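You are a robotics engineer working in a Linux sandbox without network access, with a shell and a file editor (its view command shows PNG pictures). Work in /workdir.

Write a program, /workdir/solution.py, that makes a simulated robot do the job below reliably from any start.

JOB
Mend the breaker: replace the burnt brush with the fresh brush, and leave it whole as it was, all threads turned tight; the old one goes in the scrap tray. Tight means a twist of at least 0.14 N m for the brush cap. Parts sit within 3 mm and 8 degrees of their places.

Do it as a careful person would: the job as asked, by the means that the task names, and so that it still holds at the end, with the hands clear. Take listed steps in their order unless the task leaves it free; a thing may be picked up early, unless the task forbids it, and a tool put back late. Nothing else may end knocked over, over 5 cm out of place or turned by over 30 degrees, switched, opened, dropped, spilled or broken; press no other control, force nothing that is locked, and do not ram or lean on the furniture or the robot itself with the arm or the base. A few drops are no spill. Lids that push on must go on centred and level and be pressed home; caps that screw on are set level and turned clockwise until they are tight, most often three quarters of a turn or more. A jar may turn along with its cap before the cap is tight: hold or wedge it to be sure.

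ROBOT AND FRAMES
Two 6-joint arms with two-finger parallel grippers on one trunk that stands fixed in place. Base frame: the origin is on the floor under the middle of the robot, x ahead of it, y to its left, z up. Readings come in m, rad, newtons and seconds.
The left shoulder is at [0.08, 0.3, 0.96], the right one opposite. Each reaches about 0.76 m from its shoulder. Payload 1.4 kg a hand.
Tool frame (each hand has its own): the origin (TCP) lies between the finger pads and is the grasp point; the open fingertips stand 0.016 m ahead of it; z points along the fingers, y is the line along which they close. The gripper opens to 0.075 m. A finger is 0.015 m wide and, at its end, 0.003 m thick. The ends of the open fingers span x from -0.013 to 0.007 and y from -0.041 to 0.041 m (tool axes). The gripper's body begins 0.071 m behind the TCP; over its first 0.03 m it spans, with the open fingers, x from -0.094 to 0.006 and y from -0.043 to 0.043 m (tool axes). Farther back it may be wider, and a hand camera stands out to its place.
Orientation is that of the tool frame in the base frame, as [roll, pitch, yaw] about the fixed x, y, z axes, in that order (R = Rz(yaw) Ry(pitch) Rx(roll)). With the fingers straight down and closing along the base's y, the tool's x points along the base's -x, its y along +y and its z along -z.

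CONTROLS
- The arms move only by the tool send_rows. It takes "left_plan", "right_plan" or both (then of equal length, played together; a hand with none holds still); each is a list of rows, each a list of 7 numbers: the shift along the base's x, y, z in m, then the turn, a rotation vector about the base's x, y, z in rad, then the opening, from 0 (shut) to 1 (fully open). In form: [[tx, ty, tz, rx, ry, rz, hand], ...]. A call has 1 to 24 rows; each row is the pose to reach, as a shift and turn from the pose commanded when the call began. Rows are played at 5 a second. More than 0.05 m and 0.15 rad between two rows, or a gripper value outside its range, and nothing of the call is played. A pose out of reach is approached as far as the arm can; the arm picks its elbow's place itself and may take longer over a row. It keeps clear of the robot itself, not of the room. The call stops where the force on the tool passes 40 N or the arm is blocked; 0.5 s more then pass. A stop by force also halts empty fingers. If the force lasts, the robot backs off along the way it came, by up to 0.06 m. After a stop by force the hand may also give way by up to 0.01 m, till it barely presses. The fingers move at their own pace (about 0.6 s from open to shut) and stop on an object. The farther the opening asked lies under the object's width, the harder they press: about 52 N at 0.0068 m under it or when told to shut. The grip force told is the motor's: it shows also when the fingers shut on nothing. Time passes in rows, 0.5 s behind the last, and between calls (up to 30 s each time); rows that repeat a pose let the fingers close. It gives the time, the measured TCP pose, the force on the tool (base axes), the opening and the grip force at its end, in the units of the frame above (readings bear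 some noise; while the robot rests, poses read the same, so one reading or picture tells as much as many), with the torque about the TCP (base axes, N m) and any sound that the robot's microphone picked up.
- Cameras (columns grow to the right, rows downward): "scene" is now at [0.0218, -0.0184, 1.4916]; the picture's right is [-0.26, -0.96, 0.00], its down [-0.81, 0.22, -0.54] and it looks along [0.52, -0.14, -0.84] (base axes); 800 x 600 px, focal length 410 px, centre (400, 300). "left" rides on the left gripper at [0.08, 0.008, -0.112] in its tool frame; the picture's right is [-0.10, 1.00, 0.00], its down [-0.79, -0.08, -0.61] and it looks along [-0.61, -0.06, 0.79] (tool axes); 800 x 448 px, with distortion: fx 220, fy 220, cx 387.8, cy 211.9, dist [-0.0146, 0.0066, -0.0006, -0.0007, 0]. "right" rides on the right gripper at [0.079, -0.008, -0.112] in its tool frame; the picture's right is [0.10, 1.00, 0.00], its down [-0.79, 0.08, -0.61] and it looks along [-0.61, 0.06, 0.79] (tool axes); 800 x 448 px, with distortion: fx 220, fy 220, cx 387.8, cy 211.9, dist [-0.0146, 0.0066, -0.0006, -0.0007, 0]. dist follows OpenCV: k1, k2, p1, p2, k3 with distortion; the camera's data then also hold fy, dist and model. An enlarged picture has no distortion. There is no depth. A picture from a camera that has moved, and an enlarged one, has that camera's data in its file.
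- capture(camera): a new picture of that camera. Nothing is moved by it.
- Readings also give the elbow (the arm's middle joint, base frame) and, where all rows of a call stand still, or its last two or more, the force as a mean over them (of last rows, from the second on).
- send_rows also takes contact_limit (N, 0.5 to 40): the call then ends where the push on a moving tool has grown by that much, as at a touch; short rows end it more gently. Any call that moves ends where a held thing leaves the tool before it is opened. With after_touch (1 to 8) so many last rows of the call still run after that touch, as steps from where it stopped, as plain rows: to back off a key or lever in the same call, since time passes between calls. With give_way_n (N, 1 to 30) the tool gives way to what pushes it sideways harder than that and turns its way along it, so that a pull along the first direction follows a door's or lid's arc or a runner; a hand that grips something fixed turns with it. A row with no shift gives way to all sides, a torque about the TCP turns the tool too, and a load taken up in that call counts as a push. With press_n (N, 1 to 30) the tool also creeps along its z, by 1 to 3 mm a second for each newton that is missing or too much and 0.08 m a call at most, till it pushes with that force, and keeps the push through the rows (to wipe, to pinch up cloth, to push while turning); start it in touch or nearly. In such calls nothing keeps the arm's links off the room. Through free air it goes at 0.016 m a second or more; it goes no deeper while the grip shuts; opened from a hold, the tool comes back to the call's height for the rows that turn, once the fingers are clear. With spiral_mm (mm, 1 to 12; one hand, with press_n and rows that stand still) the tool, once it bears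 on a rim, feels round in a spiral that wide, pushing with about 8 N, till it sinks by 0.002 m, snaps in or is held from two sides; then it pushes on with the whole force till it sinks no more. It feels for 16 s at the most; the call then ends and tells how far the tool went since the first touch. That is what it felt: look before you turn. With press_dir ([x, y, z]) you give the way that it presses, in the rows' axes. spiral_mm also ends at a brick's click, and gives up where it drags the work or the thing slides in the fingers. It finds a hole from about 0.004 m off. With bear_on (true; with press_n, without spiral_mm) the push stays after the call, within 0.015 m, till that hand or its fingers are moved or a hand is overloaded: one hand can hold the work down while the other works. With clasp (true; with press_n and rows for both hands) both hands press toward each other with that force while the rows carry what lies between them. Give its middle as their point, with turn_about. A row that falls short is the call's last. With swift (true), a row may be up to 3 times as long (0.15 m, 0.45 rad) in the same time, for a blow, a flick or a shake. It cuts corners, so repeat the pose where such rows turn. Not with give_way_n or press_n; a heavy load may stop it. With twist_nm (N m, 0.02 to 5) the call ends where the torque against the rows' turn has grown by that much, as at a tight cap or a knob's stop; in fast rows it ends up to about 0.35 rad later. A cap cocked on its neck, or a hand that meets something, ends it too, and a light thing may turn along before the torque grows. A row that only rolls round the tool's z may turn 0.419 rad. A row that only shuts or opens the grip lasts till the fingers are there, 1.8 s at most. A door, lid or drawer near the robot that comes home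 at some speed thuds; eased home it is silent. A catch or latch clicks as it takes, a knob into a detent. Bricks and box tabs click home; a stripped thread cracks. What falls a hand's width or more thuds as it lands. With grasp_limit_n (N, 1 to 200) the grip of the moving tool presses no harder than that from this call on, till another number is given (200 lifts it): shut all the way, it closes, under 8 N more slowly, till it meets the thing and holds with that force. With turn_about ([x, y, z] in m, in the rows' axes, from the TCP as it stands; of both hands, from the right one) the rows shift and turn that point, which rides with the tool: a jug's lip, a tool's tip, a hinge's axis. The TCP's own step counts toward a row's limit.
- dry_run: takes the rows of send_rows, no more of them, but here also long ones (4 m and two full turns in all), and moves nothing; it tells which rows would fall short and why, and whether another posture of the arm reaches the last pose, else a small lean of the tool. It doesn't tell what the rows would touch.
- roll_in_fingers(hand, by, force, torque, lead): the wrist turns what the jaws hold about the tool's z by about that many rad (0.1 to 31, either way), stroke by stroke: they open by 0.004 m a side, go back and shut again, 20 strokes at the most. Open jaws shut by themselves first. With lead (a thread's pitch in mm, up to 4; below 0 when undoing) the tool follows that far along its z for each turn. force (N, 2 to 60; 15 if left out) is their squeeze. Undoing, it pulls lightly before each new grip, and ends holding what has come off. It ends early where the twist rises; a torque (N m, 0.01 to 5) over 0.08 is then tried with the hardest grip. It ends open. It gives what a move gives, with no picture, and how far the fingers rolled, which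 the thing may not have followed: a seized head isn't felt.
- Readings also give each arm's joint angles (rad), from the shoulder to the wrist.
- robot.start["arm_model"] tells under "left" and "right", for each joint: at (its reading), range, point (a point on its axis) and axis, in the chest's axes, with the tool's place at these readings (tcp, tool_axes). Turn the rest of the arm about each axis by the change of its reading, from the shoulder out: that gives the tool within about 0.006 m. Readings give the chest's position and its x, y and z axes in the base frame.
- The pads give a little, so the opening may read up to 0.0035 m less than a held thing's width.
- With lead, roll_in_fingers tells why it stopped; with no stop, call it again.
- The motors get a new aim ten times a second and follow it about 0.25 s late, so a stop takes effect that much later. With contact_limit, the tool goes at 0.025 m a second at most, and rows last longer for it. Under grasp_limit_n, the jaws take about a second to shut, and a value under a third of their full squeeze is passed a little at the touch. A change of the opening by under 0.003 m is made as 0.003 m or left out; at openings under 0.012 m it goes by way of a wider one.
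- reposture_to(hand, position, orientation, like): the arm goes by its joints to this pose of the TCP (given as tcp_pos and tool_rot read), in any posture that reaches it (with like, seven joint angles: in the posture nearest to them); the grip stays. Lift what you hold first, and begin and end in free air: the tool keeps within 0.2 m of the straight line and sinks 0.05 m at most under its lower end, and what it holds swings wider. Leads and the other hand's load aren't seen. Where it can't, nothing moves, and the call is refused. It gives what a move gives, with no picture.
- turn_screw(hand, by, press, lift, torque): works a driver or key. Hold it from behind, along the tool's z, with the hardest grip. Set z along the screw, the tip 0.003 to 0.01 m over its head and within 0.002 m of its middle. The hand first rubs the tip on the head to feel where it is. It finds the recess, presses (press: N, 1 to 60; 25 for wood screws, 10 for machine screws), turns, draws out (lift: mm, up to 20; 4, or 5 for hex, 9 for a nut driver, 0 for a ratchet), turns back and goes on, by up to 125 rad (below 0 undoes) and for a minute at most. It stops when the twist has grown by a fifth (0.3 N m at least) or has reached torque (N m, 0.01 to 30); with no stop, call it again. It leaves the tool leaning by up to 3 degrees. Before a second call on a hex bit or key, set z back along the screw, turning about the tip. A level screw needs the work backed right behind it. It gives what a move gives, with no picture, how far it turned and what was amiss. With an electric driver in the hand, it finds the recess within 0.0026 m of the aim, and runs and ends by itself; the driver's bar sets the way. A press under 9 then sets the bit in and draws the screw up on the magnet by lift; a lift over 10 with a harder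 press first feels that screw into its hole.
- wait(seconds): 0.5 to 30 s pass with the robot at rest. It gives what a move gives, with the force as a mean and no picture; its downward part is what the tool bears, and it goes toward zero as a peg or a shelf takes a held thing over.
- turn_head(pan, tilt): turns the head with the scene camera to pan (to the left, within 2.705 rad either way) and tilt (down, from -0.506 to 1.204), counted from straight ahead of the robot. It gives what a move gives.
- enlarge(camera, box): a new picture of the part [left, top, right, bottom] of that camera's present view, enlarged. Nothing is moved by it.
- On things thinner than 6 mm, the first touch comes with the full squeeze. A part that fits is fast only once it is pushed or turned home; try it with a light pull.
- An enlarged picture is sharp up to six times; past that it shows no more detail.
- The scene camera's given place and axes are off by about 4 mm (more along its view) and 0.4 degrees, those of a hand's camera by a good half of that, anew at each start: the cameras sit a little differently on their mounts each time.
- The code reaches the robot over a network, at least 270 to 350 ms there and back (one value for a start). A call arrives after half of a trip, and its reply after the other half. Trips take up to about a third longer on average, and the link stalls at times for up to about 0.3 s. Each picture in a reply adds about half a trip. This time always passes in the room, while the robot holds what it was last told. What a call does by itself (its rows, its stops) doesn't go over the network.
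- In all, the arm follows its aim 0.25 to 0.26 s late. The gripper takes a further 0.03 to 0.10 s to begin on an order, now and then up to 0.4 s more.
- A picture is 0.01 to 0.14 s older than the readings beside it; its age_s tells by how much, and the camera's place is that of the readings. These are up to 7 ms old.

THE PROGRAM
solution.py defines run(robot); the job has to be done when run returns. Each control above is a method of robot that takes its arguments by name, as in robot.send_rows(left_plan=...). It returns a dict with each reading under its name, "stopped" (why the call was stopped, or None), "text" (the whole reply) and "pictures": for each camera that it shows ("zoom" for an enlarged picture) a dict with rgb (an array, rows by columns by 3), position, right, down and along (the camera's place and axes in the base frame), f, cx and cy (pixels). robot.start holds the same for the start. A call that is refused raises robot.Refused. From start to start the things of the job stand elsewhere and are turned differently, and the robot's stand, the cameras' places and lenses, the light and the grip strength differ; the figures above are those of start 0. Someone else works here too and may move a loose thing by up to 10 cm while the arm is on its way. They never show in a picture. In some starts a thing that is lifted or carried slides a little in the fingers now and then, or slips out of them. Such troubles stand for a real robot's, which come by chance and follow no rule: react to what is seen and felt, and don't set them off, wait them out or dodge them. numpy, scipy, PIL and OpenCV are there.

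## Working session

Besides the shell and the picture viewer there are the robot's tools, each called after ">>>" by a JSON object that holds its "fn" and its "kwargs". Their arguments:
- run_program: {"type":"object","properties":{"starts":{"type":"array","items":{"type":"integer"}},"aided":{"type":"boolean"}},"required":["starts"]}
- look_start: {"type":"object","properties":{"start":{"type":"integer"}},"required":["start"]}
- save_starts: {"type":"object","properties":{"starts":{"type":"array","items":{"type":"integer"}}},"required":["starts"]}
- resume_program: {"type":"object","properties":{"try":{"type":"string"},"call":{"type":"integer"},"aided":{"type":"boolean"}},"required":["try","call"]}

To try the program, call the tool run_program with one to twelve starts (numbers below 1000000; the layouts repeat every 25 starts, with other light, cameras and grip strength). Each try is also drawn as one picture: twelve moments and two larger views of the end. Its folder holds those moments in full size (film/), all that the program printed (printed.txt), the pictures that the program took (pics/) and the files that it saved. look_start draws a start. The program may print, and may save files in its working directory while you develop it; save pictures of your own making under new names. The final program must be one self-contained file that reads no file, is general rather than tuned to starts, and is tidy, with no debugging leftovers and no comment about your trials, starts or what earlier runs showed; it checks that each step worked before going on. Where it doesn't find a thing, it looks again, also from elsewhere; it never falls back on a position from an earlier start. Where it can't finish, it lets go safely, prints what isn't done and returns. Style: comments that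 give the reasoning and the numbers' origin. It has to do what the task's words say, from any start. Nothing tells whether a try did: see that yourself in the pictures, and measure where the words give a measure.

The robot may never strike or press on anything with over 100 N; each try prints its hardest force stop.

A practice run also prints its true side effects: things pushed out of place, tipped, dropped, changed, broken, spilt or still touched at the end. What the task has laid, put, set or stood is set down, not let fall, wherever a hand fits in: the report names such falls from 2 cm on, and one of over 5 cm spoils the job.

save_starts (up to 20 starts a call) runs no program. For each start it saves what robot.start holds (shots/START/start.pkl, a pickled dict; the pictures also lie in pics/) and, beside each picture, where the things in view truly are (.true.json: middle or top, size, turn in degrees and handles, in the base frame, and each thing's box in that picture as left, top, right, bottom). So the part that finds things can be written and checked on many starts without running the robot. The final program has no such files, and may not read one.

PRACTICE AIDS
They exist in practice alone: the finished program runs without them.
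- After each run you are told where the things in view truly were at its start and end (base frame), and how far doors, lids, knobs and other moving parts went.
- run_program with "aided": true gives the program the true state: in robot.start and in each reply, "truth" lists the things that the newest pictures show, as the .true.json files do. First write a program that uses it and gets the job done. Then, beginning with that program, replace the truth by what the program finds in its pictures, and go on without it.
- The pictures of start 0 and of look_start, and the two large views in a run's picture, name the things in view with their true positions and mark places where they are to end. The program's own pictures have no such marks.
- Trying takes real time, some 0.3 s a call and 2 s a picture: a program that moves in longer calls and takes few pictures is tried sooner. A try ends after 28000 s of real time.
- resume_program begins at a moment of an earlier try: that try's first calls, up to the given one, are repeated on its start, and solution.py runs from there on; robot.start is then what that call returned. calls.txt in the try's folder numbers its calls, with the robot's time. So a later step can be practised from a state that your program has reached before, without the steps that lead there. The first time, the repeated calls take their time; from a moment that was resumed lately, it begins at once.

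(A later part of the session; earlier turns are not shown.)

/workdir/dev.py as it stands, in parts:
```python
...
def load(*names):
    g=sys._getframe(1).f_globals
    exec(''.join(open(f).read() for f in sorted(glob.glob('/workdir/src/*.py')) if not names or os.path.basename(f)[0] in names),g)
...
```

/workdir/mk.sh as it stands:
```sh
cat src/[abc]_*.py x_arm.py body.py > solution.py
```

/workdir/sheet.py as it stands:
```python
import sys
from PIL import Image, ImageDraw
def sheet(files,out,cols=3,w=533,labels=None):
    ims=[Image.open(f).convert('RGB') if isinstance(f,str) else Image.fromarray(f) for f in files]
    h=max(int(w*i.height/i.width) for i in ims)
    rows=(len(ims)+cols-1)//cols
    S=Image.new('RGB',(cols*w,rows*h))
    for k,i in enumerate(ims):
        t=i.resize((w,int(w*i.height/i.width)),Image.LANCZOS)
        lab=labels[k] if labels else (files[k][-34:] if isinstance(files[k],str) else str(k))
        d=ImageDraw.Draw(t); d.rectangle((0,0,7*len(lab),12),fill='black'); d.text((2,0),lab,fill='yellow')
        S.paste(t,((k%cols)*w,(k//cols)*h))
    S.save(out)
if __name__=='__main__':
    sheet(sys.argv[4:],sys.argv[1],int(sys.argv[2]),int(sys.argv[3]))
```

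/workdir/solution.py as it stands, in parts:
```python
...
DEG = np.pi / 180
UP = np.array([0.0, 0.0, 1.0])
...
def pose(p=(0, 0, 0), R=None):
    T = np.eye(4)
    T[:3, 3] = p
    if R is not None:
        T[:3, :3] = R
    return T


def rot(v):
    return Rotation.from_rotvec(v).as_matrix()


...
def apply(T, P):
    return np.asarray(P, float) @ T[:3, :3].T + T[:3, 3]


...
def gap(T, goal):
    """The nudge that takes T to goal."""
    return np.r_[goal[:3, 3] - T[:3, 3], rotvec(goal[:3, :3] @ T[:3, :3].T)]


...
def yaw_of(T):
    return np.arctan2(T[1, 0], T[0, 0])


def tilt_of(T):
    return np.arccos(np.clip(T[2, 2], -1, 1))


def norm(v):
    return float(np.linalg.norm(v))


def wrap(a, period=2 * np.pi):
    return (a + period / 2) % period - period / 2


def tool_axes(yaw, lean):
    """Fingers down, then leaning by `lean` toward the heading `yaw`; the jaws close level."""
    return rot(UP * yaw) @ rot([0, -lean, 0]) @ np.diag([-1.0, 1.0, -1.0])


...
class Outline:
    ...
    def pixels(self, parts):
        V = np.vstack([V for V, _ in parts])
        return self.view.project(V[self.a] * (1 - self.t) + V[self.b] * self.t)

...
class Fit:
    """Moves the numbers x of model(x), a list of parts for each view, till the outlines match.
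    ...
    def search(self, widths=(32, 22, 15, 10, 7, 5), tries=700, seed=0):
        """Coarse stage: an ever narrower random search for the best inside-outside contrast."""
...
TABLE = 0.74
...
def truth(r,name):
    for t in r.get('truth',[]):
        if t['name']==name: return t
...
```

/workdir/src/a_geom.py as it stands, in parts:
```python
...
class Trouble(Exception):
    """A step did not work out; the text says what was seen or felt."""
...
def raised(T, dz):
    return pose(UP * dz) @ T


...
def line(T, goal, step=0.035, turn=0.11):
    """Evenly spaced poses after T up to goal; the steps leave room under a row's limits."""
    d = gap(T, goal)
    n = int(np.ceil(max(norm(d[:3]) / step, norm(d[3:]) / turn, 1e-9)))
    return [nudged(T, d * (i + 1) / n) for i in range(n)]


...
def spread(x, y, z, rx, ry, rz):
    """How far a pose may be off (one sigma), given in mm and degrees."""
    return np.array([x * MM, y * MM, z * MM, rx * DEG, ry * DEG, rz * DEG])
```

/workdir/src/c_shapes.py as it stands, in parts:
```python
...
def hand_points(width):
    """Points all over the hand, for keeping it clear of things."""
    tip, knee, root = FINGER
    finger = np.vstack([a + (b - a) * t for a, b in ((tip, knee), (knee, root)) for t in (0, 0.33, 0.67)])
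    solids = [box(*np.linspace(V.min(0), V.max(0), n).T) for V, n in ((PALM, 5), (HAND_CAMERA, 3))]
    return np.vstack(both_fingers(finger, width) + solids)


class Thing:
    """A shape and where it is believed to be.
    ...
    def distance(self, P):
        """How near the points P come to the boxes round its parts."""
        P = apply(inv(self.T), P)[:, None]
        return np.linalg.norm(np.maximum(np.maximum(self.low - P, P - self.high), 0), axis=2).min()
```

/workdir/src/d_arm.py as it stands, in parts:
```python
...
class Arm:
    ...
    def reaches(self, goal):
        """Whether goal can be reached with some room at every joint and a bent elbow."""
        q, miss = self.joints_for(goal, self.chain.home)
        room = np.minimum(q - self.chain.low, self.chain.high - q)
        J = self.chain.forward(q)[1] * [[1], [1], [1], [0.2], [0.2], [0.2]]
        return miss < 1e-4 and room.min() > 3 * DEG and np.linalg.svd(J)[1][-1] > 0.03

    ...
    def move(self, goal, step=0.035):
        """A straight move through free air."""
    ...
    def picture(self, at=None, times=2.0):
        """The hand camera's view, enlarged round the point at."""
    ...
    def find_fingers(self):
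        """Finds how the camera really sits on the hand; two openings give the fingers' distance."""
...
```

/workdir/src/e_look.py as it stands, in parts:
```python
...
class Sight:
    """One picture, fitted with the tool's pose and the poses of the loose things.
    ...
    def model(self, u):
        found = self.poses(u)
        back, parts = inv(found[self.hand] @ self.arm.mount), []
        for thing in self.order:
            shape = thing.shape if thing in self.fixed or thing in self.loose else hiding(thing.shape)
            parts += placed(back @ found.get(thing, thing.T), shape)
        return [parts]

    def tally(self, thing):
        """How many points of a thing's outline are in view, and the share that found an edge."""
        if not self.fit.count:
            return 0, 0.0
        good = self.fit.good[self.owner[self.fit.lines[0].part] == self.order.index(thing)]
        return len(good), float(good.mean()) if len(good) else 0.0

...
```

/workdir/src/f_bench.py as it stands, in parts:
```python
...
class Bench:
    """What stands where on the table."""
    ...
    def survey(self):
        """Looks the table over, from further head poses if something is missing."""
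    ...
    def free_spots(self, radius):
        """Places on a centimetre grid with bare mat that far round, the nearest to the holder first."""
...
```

```bash
cd /workdir && cat > src/g_hands.py <<'E'
# ---------------------------------------------------------------- planning and single moves

LEANS = np.arange(10, 46, 5) * DEG      # leaning outward buys the reach that these arms lack
HOVER = 0.05                            # lifts each part clear of the one that it sits on
CLEAR = 0.014                           # room kept round the hand in free moves
ON_TABLE = spread(5, 5, 0.4, 0.3, 0.3, 0.3)
IN_HAND = spread(2, 0.5, 2, 1, 4, 1)    # the jaws fix a part across them; it can slide or swing between


class Hands:
    """Looks, grips, carries and sets down, with one arm at a time."""

    def __init__(self, robot):
        self.bench = Bench(robot)
        self.arms = [Arm(robot, side) for side in ('left', 'right')]
        self.arm = None

    # -- looking

    def look(self, loose=None, at=None, times=2.0):
        """Corrects the working arm's pose and the loose things' by a picture; False if none fits."""
        arm, bench, loose = self.arm, self.bench, dict(loose or {})
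        if at is None:
            at = (apply(arm.T, UP * 0.02) + bench.motor.point(0.06)) / 2
        view = arm.picture(at, times)
        for widths in ((), (16, 11, 8, 5), (32, 22, 15, 10, 7, 5)):
            sight = Sight(arm, view, bench.things, [bench.motor], loose)
            sight.fit.search(np.array(widths) * times / 2).refine()
            if sight.sound():
                sight.accept()
                return True
        return False

    def get_bearings(self):
        """An arm's first looks at the motor, from high up: its readings are still degrees off."""
        arm, bench = self.arm, self.bench
        fingers_found = False
        for shift, turn in ((0.0, 0), (0.03, 20), (-0.03, -20), (0.06, 0)):
            heading = self.broadside - arm.sign * (15 + turn) * DEG
            point = bench.motor.point(0.21) + rot(UP * heading) @ [-0.06, shift, 0]
            goals = [pose(point, tool_axes(heading, lean)) for lean in LEANS]
            arm.move(next(filter(arm.reaches, goals), goals[-1]))
            fingers_found = fingers_found or arm.find_fingers()
            view = arm.picture()
            for seed in range(3):
                sight = Sight(arm, view, bench.things, [bench.motor], {})
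                sight.fit.search((16, 11, 8, 5, 4), seed=seed).refine()
                if fingers_found and sight.sound():
                    sight.accept()
                    if self.look():
                        arm.knows_itself = True
                        return
        raise Trouble(f'the {arm.side} camera does not make out the motor')

    # -- planning

    @property
    def broadside(self):
        """The heading square to the motor, away from the robot: it shows the motor best."""
        return wrap(yaw_of(self.bench.motor.T) + np.pi / 2, np.pi)

    def grip_pose(self, thing, T, heading, lean):
        return pose(apply(T, UP * thing.grip), tool_axes(heading, lean)) @ pose(UP * -PADS)

    def gape(self, thing):
        return min(JAWS, thing.width + 0.02)

    def grip_at(self, arm, thing, T, lean, room, any_way=False):
        """A grip on the thing standing at T that the arm reaches with that much room, or None."""
        if thing.is_round or any_way:
            headings = self.broadside + DEG * np.array(sorted(range(-80, 81, 10), key=abs))
        else:
            headings = [wrap(yaw_of(T) + np.pi / 2 - self.broadside, np.pi) + self.broadside]
        hand = hand_points(self.gape(thing))
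        # The hand may come as near as it must to what the thing sits in.
        near = [t for t in self.bench.things if t is thing or t.distance(T[None, :3, 3]) < 0.002]
        for heading in headings:
            G = self.grip_pose(thing, T, heading, lean)
            points = apply(G, hand)
            body = points[hand[:, 2] < -0.05]
            if (self.bench.room(points, near) > room and self.bench.room(body, [thing]) > CLEAR
                    and body[:, 2].min() > TABLE + CLEAR
                    and arm.reaches(G) and arm.reaches(raised(G, HOVER + 0.01))):
                return G
        return None

    def choices(self):
        """Arms and leans, the least lean first; a change of arms counts as ten degrees."""
        pairs = [(arm, lean) for lean in LEANS for arm in self.arms]
        return sorted(pairs, key=lambda pair: pair[1] + 10 * DEG * (pair[0] is not self.arm))

    def parking(self, arm, thing, lean):
        """A free place for a part on the mat and the grip there, or None."""
        bench = self.bench
        others = [t for t in bench.things if t is not thing and t.point()[2] < TABLE + 0.01]
        for bare, room in ((0.06, 0.025), (0.045, CLEAR)):
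            spots = [T for T in bench.free_spots(bare) if min(t.distance(T[None, :3, 3]) for t in others) > bare]
            for T in spots[:60:2]:
                G = self.grip_at(arm, thing, T, lean, room)
                if G is not None:
                    return T, G
        return None

    # -- moving

    def rest(self, arm):
        """Draws a hand up and aside, out of the other's way and the head camera's view."""
        if arm.T[2, 3] < 0.93:
            arm.move(raised(arm.T, 0.95 - arm.T[2, 3]))
        arm.move(pose([0.32, arm.sign * 0.43, 0.99], tool_axes(arm.sign * 10 * DEG, 15 * DEG)))
        if arm is self.arm:
            self.arm = None

    def use(self, arm):
        if arm is not self.arm:
            if self.arm:
                self.rest(self.arm)
            self.arm = arm
            if not arm.knows_itself:
                self.get_bearings()

    def travel(self, goal):
        """Goes to goal by the lowest way that keeps the hand and its load clear: up, across, down."""
        arm = self.arm
        points = hand_points(arm.width)
        if arm.held:
            points = np.r_[points, apply(arm.hold, arm.held.corners)]

        def room(T):
            return self.bench.room(apply(T, points), [arm.held])

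        lifts = np.arange(0, 0.17, 0.02)
        ends = [[raised(T, h) for h in lifts if h == 0 or arm.reaches(raised(T, h))] for T in (arm.T, goal)]
        best = None
        for a, b in sorted(((a, b) for a in ends[0] for b in ends[1]), key=lambda ab: ab[0][2, 3] + ab[1][2, 3]):
            least = min(map(room, line(a, b, 0.012, 0.15)))
            if best is None or least > best[0]:
                best = least, a, b
            if least > min(CLEAR, room(goal) - 0.002):
                break
        least, a, b = best
        if least < 0.004:
            raise Trouble(f'no free way for the {arm.side} arm')
        for corner in (a, b, goal):
            if norm(gap(arm.T, corner)[:3]) > 0.004 or corner is goal:
                arm.move(corner)


E
cat > src/z_run.py <<'E'
def run(robot):
    pass
E
cat > harness.py <<'E'


# ======== dev harness
import pickle, sys, json, traceback, time
np.set_printoptions(precision=1, suppress=True, linewidth=200)
class Spy:
    def __init__(s, robot, n0=0):
        s.r = robot; s.start = robot.start; s.Refused = robot.Refused; s.n = n0; s.truth = {}; s.clock = 0; s.note(robot.start); s.verbose = False
    def note(s, r):
        for t in r.get('truth', []) or []: s.truth[t['name']] = dict(t, n=s.n)
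        s.clock = r.get('clock', s.clock)
    def __getattr__(s, name):
        if name.startswith('__'): raise AttributeError(name)
        f = getattr(s.r, name)
        def call(**kw):
            r = f(**kw); s.n += 1; s.note(r)
            extra = [l for l in r['text'].split('\n') if l.startswith(('stopped', 'heard')) or 'reach' in l or 'spiral' in l or 'press' in l]
            if extra: print(f'   [{s.n}] NOTE', extra)
            return r
        return call
SPY = None
def draw(fit, k=0):
    v = fit.views[k]; img = v.rgb.astype(np.uint8).copy()
    if hasattr(fit, 'lines') and fit.count:
        o = fit.lines[k]; uv = o.pixels(fit.model(fit.x)[k]); a = sum(len(l.a) for l in fit.lines[:k])
        for p, g in zip(uv, fit.good[a:]): cv2.circle(img, tuple(((p - .5) * 16).astype(int)), 16, (0, 255, 0) if g else (255, 0, 255), -1, cv2.LINE_AA, 4)
    return img
def keep(fit, tag): cv2.imwrite(f'fit_{SPY.n:04d}_{tag}.jpg', draw(fit)[..., ::-1], [cv2.IMWRITE_JPEG_QUALITY, 88])
TN = {'cover': 'brush cover', 'cap': 'brush cap', 'burnt brush': 'burnt brush', 'fresh brush': 'fresh brush', 'scrap tray': 'scrap tray'}
OFF = np.zeros(3)
def versus(t):
    tr = SPY.truth.get(TN.get(t.name))
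    if not tr or tr['n'] != SPY.n: return ''
    return f' vs truth {1000 * (t.point(t.height / 2) - OFF - tr["centre"])} tilt {tilt_of(t.T) / DEG:.1f}/{tr["tilt"]} yaw {yaw_of(t.T) / DEG:.0f}/{tr["yaw"]}'
_sound, _accept = Sight.sound, Sight.accept
def sound(s):
    ok = _sound(s)
    if not ok: print(f'   [{SPY.n}] unsound', [(t.name, s.tally(t)[0], round(s.tally(t)[1], 2)) for t in s.fixed + list(s.loose)]); keep(s.fit, 'bad')
    return ok
def accept(s):
    T0 = s.arm.T; P0 = {t: t.T for t in s.loose}; _accept(s); d = gap(T0, s.arm.T); keep(s.fit, 'ok')
    print(f'   [{SPY.n}] look {s.arm.side} d={1000 * d[:3]}{d[3:] / DEG}', [(t.name, s.tally(t)[0], round(s.tally(t)[1], 2)) for t in s.fixed + list(s.loose)], *[f'{t.name} moved {1000 * gap(P0[t], t.T)[:3]}{gap(P0[t], t.T)[3:] / DEG}' + versus(t) for t in s.loose])
Sight.sound, Sight.accept = sound, accept
def show(arm, tag=''):
    T = arm.T; h = np.arctan2(-T[0, 1], T[1, 1]); l = np.arctan2(T[:3, 2] @ [np.cos(h), np.sin(h), 0], -T[2, 2])
    print(f'[{SPY.n}] {tag} t={SPY.clock:.0f} {arm.side} p={1000 * T[:3, 3]} head {h / DEG:.1f} lean {l / DEG:.1f} F={arm.force} T={np.round(arm.torque * 100)} w={1000 * arm.width:.1f} lag={arm.lag / DEG}')
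def swap(job, robot):
    for o in [job, job.bench] + job.arms: o.robot = robot
def checkpoint(job, name):
    swap(job, None); b = job.bench; v, t = b.view, b.top
    pickle.dump((SPY.n, OFF, flat(job)), open(f'ck_{name}.pkl', 'wb')); swap(job, SPY); print(f'=== checkpoint {name} at call {SPY.n} t={SPY.clock:.0f}')
import io
class _P(pickle.Pickler):
    def persistent_id(s, o): return o.__name__ if isinstance(o, type) and globals().get(o.__name__) is o and o.__module__ == Thing.__module__ else None
class _U(pickle.Unpickler):
    def persistent_load(s, n): return globals()[n]
def flat(o): f = io.BytesIO(); _P(f, 2).dump(o); return f.getvalue()
def restore(robot, path):
    global SPY, OFF
    n, OFF, blob = pickle.load(open('/workdir/runs/' + path, 'rb')); job = _U(io.BytesIO(blob)).load(); SPY = Spy(robot, n); swap(job, SPY); return job
def begin(robot):
    global SPY
    SPY = Spy(robot); return SPY
def offset(b):
    global OFF
    if 'brush cover' in SPY.truth: OFF = b.cover.point(0.02) - SPY.truth['brush cover']['centre']
    print('survey offset', 1000 * OFF, 'yaw', yaw_of(b.motor.T) / DEG, 'fault', 1000 * b.fault[:3], b.fault[3:] / DEG)
E
cat > body.py <<'E'
_fit=Fit.refine
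def run(robot):
    job=Hands(begin(robot)); b=job.bench
    def refine(s,*a):
        _fit(s,*a); print('   fit',SPY.n,round(s.share,2),s.count); keep(s,'s%.2f'%s.share); return s
    Fit.refine=refine
    for a in job.arms: job.rest(a)
    b.survey(); offset(b); Fit.refine=_fit
    for t in (b.fresh,b.tray):
        tr=SPY.truth[t.name]; print(t.name,1000*(t.point(t.height/2)-OFF-tr['centre']),wrap(yaw_of(t.T)/DEG-tr['yaw'],180))
    print(len(b.free_spots(.06)),len(b.free_spots(.045)))
    checkpoint(job,'survey')
    for a in job.arms:
        job.use(a); show(a); print('mount',1000*(a.mount-a.given_mount)[:3,3],'err',1000*gap(a.read,a.T)[:3],gap(a.read,a.T)[3:]/DEG)
    checkpoint(job,'bearings')
E
echo 'cat src/*.py harness.py body.py > solution.py' > mk.sh; sh mk.sh; python3 -c "exec(open('solution.py').read())"
```

```text
(no output)
```

>>> {"fn": "run_program", "kwargs": {"starts": [0,3,9,12], "aided": true}}

```text
start 0: the program crashed; ended at 35 s after 37 calls; force stops 0; side effects: none; picture: runs/012_start0/film.png
truly, at the start (base frame, m): fresh brush middle [0.435, -0.08, 0.765], turned -81.0 degrees; brush cover middle [0.393, 0.055, 0.866], turned -81.0 degrees; scrap top [0.288, -0.063, 0.744], turned -75.0 degrees; red tray middle [0.276, 0.376, 0.758], turned -81.0 degrees; scrap tray middle [0.288, -0.063, 0.754], turned -75.0 degrees; brush leaflet middle [0.622, 0.11, 0.873], turned -85.0 degrees
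truly, at the end (base frame, m): fresh brush middle [0.435, -0.08, 0.765], turned -81.0 degrees; brush cover middle [0.393, 0.055, 0.866], turned -81.0 degrees; scrap top [0.288, -0.063, 0.744], turned -75.0 degrees; red tray middle [0.276, 0.376, 0.758], turned -81.0 degrees; scrap tray middle [0.288, -0.063, 0.754], turned -75.0 degrees
   fit 7 0.28 105
   fit 7 0.97 378
   fit 8 0.83 116
   fit 8 0.22 31
   fit 9 0.42 91
   fit 9 0.37 80
   fit 10 0.2 45
   fit 10 0.25 55
   fit 11 0.24 50
   fit 11 0.2 42
   fit 12 0.0 1
   fit 12 0.02 4
   fit 15 0.28 108
   fit 15 0.96 379
   fit 16 0.87 132
   fit 16 0.19 30
   fit 17 0.41 98
   fit 17 0.38 89
   fit 18 0.55 81
   fit 18 0.03 5
   fit 19 0.34 56
   fit 19 0.38 67
   fit 20 0.19 47
   fit 20 0.23 56
   fit 23 0.25 105
   fit 23 0.96 408
   fit 24 0.88 121
   fit 24 0.23 32
   fit 25 0.4 90
   fit 25 0.37 80
   fit 26 0.26 49
   fit 26 0.01 2
   fit 27 0.25 49
   fit 27 0.21 41
   fit 28 0.08 16
   fit 28 0.08 16
   fit 31 0.14 37
   fit 31 0.17 50
   fit 32 0.32 124
   fit 32 0.93 378
   fit 33 0.87 126
   fit 33 0.21 32
   fit 34 0.4 98
   fit 34 0.36 86
   fit 35 0.26 65
   fit 35 0.22 53
   fit 36 0.25 55
   fit 36 0.21 45
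   fit 37 0.3 47
   fit 37 0.06 10
Traceback (most recent call last):
  File "solution.py", line 1089, in run
    b.survey(); offset(b); Fit.refine=_fit
    ~~~~~~~~^^
  File "solution.py", line 850, in survey
    raise Trouble('the motor, the fresh brush and the scrap tray are not all in view')
<run_path>.Trouble: the motor, the fresh brush and the scrap tray are not all in view

start 3: the program crashed; ended at 34 s after 35 calls; force stops 0; side effects: none; picture: runs/012_start3/film.png
truly, at the start (base frame, m): fresh brush middle [0.485, 0.02, 0.765], turned -81.0 degrees; brush cover middle [0.443, 0.155, 0.866], turned -81.0 degrees; scrap top [0.307, 0.156, 0.744], turned -46.0 degrees; scrap tray middle [0.307, 0.156, 0.754], turned -46.0 degrees; red tray middle [0.326, 0.476, 0.758], turned -81.0 degrees; brush leaflet middle [0.633, 0.28, 0.873], turned -89.0 degrees
truly, at the end (base frame, m): fresh brush middle [0.485, 0.02, 0.765], turned -81.0 degrees; brush cover middle [0.443, 0.155, 0.866], turned -81.0 degrees; scrap top [0.307, 0.156, 0.744], turned -46.0 degrees; red tray middle [0.326, 0.476, 0.758], turned -81.0 degrees; scrap tray middle [0.307, 0.156, 0.754], turned -46.0 degrees; brush leaflet middle [0.633, 0.28, 0.873], turned -89.0 degrees
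   fit 7 0.31 105
   fit 7 0.92 331
   fit 8 0.89 110
   fit 8 0.23 29
   fit 9 0.42 83
   fit 9 0.35 67
   fit 10 0.02 5
   fit 10 0.0 0
   fit 11 0.07 16
   fit 11 0.05 12
   fit 12 0.18 41
   fit 12 0.0 0
   fit 15 0.31 102
   fit 15 0.92 313
   fit 16 0.76 97
   fit 16 0.26 34
   fit 17 0.36 71
   fit 17 0.36 69
   fit 18 0.07 11
   fit 18 0.04 6
   fit 19 0.01 2
   fit 19 0.01 1
   fit 20 0.02 5
   fit 20 0.01 3
   fit 23 0.27 104
   fit 23 0.93 378
   fit 24 0.87 108
   fit 24 0.24 30
   fit 25 0.37 82
   fit 25 0.33 72
   fit 26 0.0 0
   fit 26 0.01 1
   fit 27 0.25 52
   fit 27 0.2 44
   fit 30 0.26 90
   fit 30 0.96 345
   fit 31 0.86 107
   fit 31 0.26 32
   fit 32 0.39 84
   fit 32 0.36 75
   fit 33 0.0 1
   fit 33 0.01 2
   fit 34 0.21 55
   fit 34 0.22 49
   fit 35 0.24 40
   fit 35 0.02 4
Traceback (most recent call last):
  File "solution.py", line 1089, in run
    b.survey(); offset(b); Fit.refine=_fit
    ~~~~~~~~^^
  File "solution.py", line 850, in survey
    raise Trouble('the motor, the fresh brush and the scrap tray are not all in view')
<run_path>.Trouble: the motor, the fresh brush and the scrap tray are not all in view

start 9: the program crashed; ended at 34 s after 36 calls; force stops 0; side effects: none; picture: runs/012_start9/film.png
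truly, at the start (base frame, m): fresh brush middle [0.485, -0.18, 0.765], turned -81.0 degrees; brush cover middle [0.443, -0.045, 0.866], turned -81.0 degrees; scrap top [0.321, -0.138, 0.744], turned -161.0 degrees; red tray middle [0.326, 0.276, 0.758], turned -81.0 degrees; scrap tray middle [0.321, -0.138, 0.754], turned -161.0 degrees; brush leaflet middle [0.661, 0.087, 0.873], turned -81.0 degrees
truly, at the end (base frame, m): fresh brush middle [0.485, -0.18, 0.765], turned -81.0 degrees; brush cover middle [0.443, -0.045, 0.866], turned -81.0 degrees; scrap top [0.321, -0.138, 0.744], turned -161.0 degrees; red tray middle [0.326, 0.276, 0.758], turned -81.0 degrees; scrap tray middle [0.321, -0.138, 0.754], turned -161.0 degrees
   fit 7 0.28 87
   fit 7 0.93 292
   fit 8 0.83 95
   fit 8 0.34 38
   fit 9 0.41 74
   fit 9 0.37 67
   fit 10 0.2 40
   fit 10 0.17 36
   fit 11 0.23 32
   fit 11 0.28 38
   fit 12 0.28 57
   fit 12 0.01 2
   fit 15 0.27 93
   fit 15 0.95 313
   fit 16 0.79 102
   fit 16 0.29 36
   fit 17 0.41 83
   fit 17 0.34 69
   fit 18 0.05 9
   fit 18 0.01 1
   fit 19 0.28 40
   fit 19 0.2 30
   fit 20 0.19 25
   fit 20 0.02 3
   fit 23 0.28 90
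   fit 23 0.95 308
   fit 24 0.87 95
   fit 24 0.33 35
   fit 25 0.4 72
   fit 25 0.37 66
   fit 26 0.41 62
   fit 26 0.37 55
   fit 27 0.23 31
   fit 27 0.31 40
   fit 28 0.29 82
   fit 28 0.04 12
   fit 31 0.27 88
   fit 31 0.93 297
   fit 32 0.85 100
   fit 32 0.33 37
   fit 33 0.41 81
   fit 33 0.35 69
   fit 34 0.28 36
   fit 34 0.22 28
   fit 35 0.03 5
   fit 35 0.02 4
   fit 36 0.12 28
   fit 36 0.0 1
Traceback (most recent call last):
  File "solution.py", line 1089, in run
    b.survey(); offset(b); Fit.refine=_fit
    ~~~~~~~~^^
  File "solution.py", line 850, in survey
    raise Trouble('the motor, the fresh brush and the scrap tray are not all in view')
<run_path>.Trouble: the motor, the fresh brush and the scrap tray are not all in view

start 12: the program crashed; ended at 28 s after 26 calls; force stops 0; side effects: none; picture: runs/012_start12/film.png
truly, at the start (base frame, m): fresh brush middle [0.485, -0.18, 0.765], turned -81.0 degrees; brush cover middle [0.443, -0.045, 0.866], turned -81.0 degrees; scrap top [0.335, -0.226, 0.744], turned 153.0 degrees; red tray middle [0.326, 0.276, 0.758], turned -81.0 degrees; scrap tray middle [0.335, -0.226, 0.754], turned 153.0 degrees; brush leaflet middle [0.678, 0.014, 0.873], turned -69.0 degrees
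truly, at the end (base frame, m): fresh brush middle [0.485, -0.18, 0.765], turned -81.0 degrees; brush cover middle [0.443, -0.045, 0.866], turned -81.0 degrees; scrap top [0.335, -0.226, 0.744], turned 153.0 degrees; red tray middle [0.326, 0.276, 0.758], turned -81.0 degrees; scrap tray middle [0.335, -0.226, 0.754], turned 153.0 degrees
   fit 7 0.28 92
   fit 7 0.95 298
   fit 8 0.57 66
   fit 8 0.38 43
   fit 11 0.29 98
   fit 11 0.95 313
   fit 12 0.38 36
   fit 12 0.15 14
   fit 13 0.59 75
   fit 13 0.37 48
   fit 16 0.29 95
   fit 16 0.94 306
   fit 17 0.14 14
   fit 17 0.35 37
   fit 18 0.17 17
   fit 18 0.15 15
   fit 21 0.28 91
   fit 21 0.94 303
   fit 22 0.64 75
   fit 22 0.36 43
   fit 23 0.42 83
   fit 23 0.37 73
   fit 24 0.15 21
   fit 24 0.17 22
   fit 25 0.28 50
   fit 25 0.3 54
   fit 26 0.06 8
   fit 26 0.1 12
Traceback (most recent call last):
  File "solution.py", line 1089, in run
    b.survey(); offset(b); Fit.refine=_fit
    ~~~~~~~~^^
  File "solution.py", line 850, in survey
    raise Trouble('the motor, the fresh brush and the scrap tray are not all in view')
<run_path>.Trouble: the motor, the fresh brush and the scrap tray are not all in view
```

```bash
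cd /workdir && python3 sheet.py v/a.png 3 533 runs/012_start0/fit_0009*.jpg runs/012_start0/pics/006*scene.png runs/012_start12/fit_0008*.jpg runs/012_start12/fit_0007_s0.95.jpg runs/012_start12/fit_0023_s0.42.jpg runs/012_start3/fit_0009_s0.42.jpg runs/012_start3/fit_0008_s0.89.jpg
```

```text
Traceback (most recent call last):
  File "/workdir/sheet.py", line 15, in <module>
    sheet(sys.argv[4:],sys.argv[1],int(sys.argv[2]),int(sys.argv[3]))
    ~~~~~^^^^^^^^^^^^^^^^^^^^^^^^^^^^^^^^^^^^^^^^^^^^^^^^^^^^^^^^^^^^
  File "/workdir/sheet.py", line 4, in sheet
    ims=[Image.open(f).convert('RGB') if isinstance(f,str) else Image.fromarray(f) for f in files]
         ~~~~~~~~~~^^^
FileNotFoundError: [Errno 2] No such file or directory: 'runs/012_start0/pics/006*scene.png'
```

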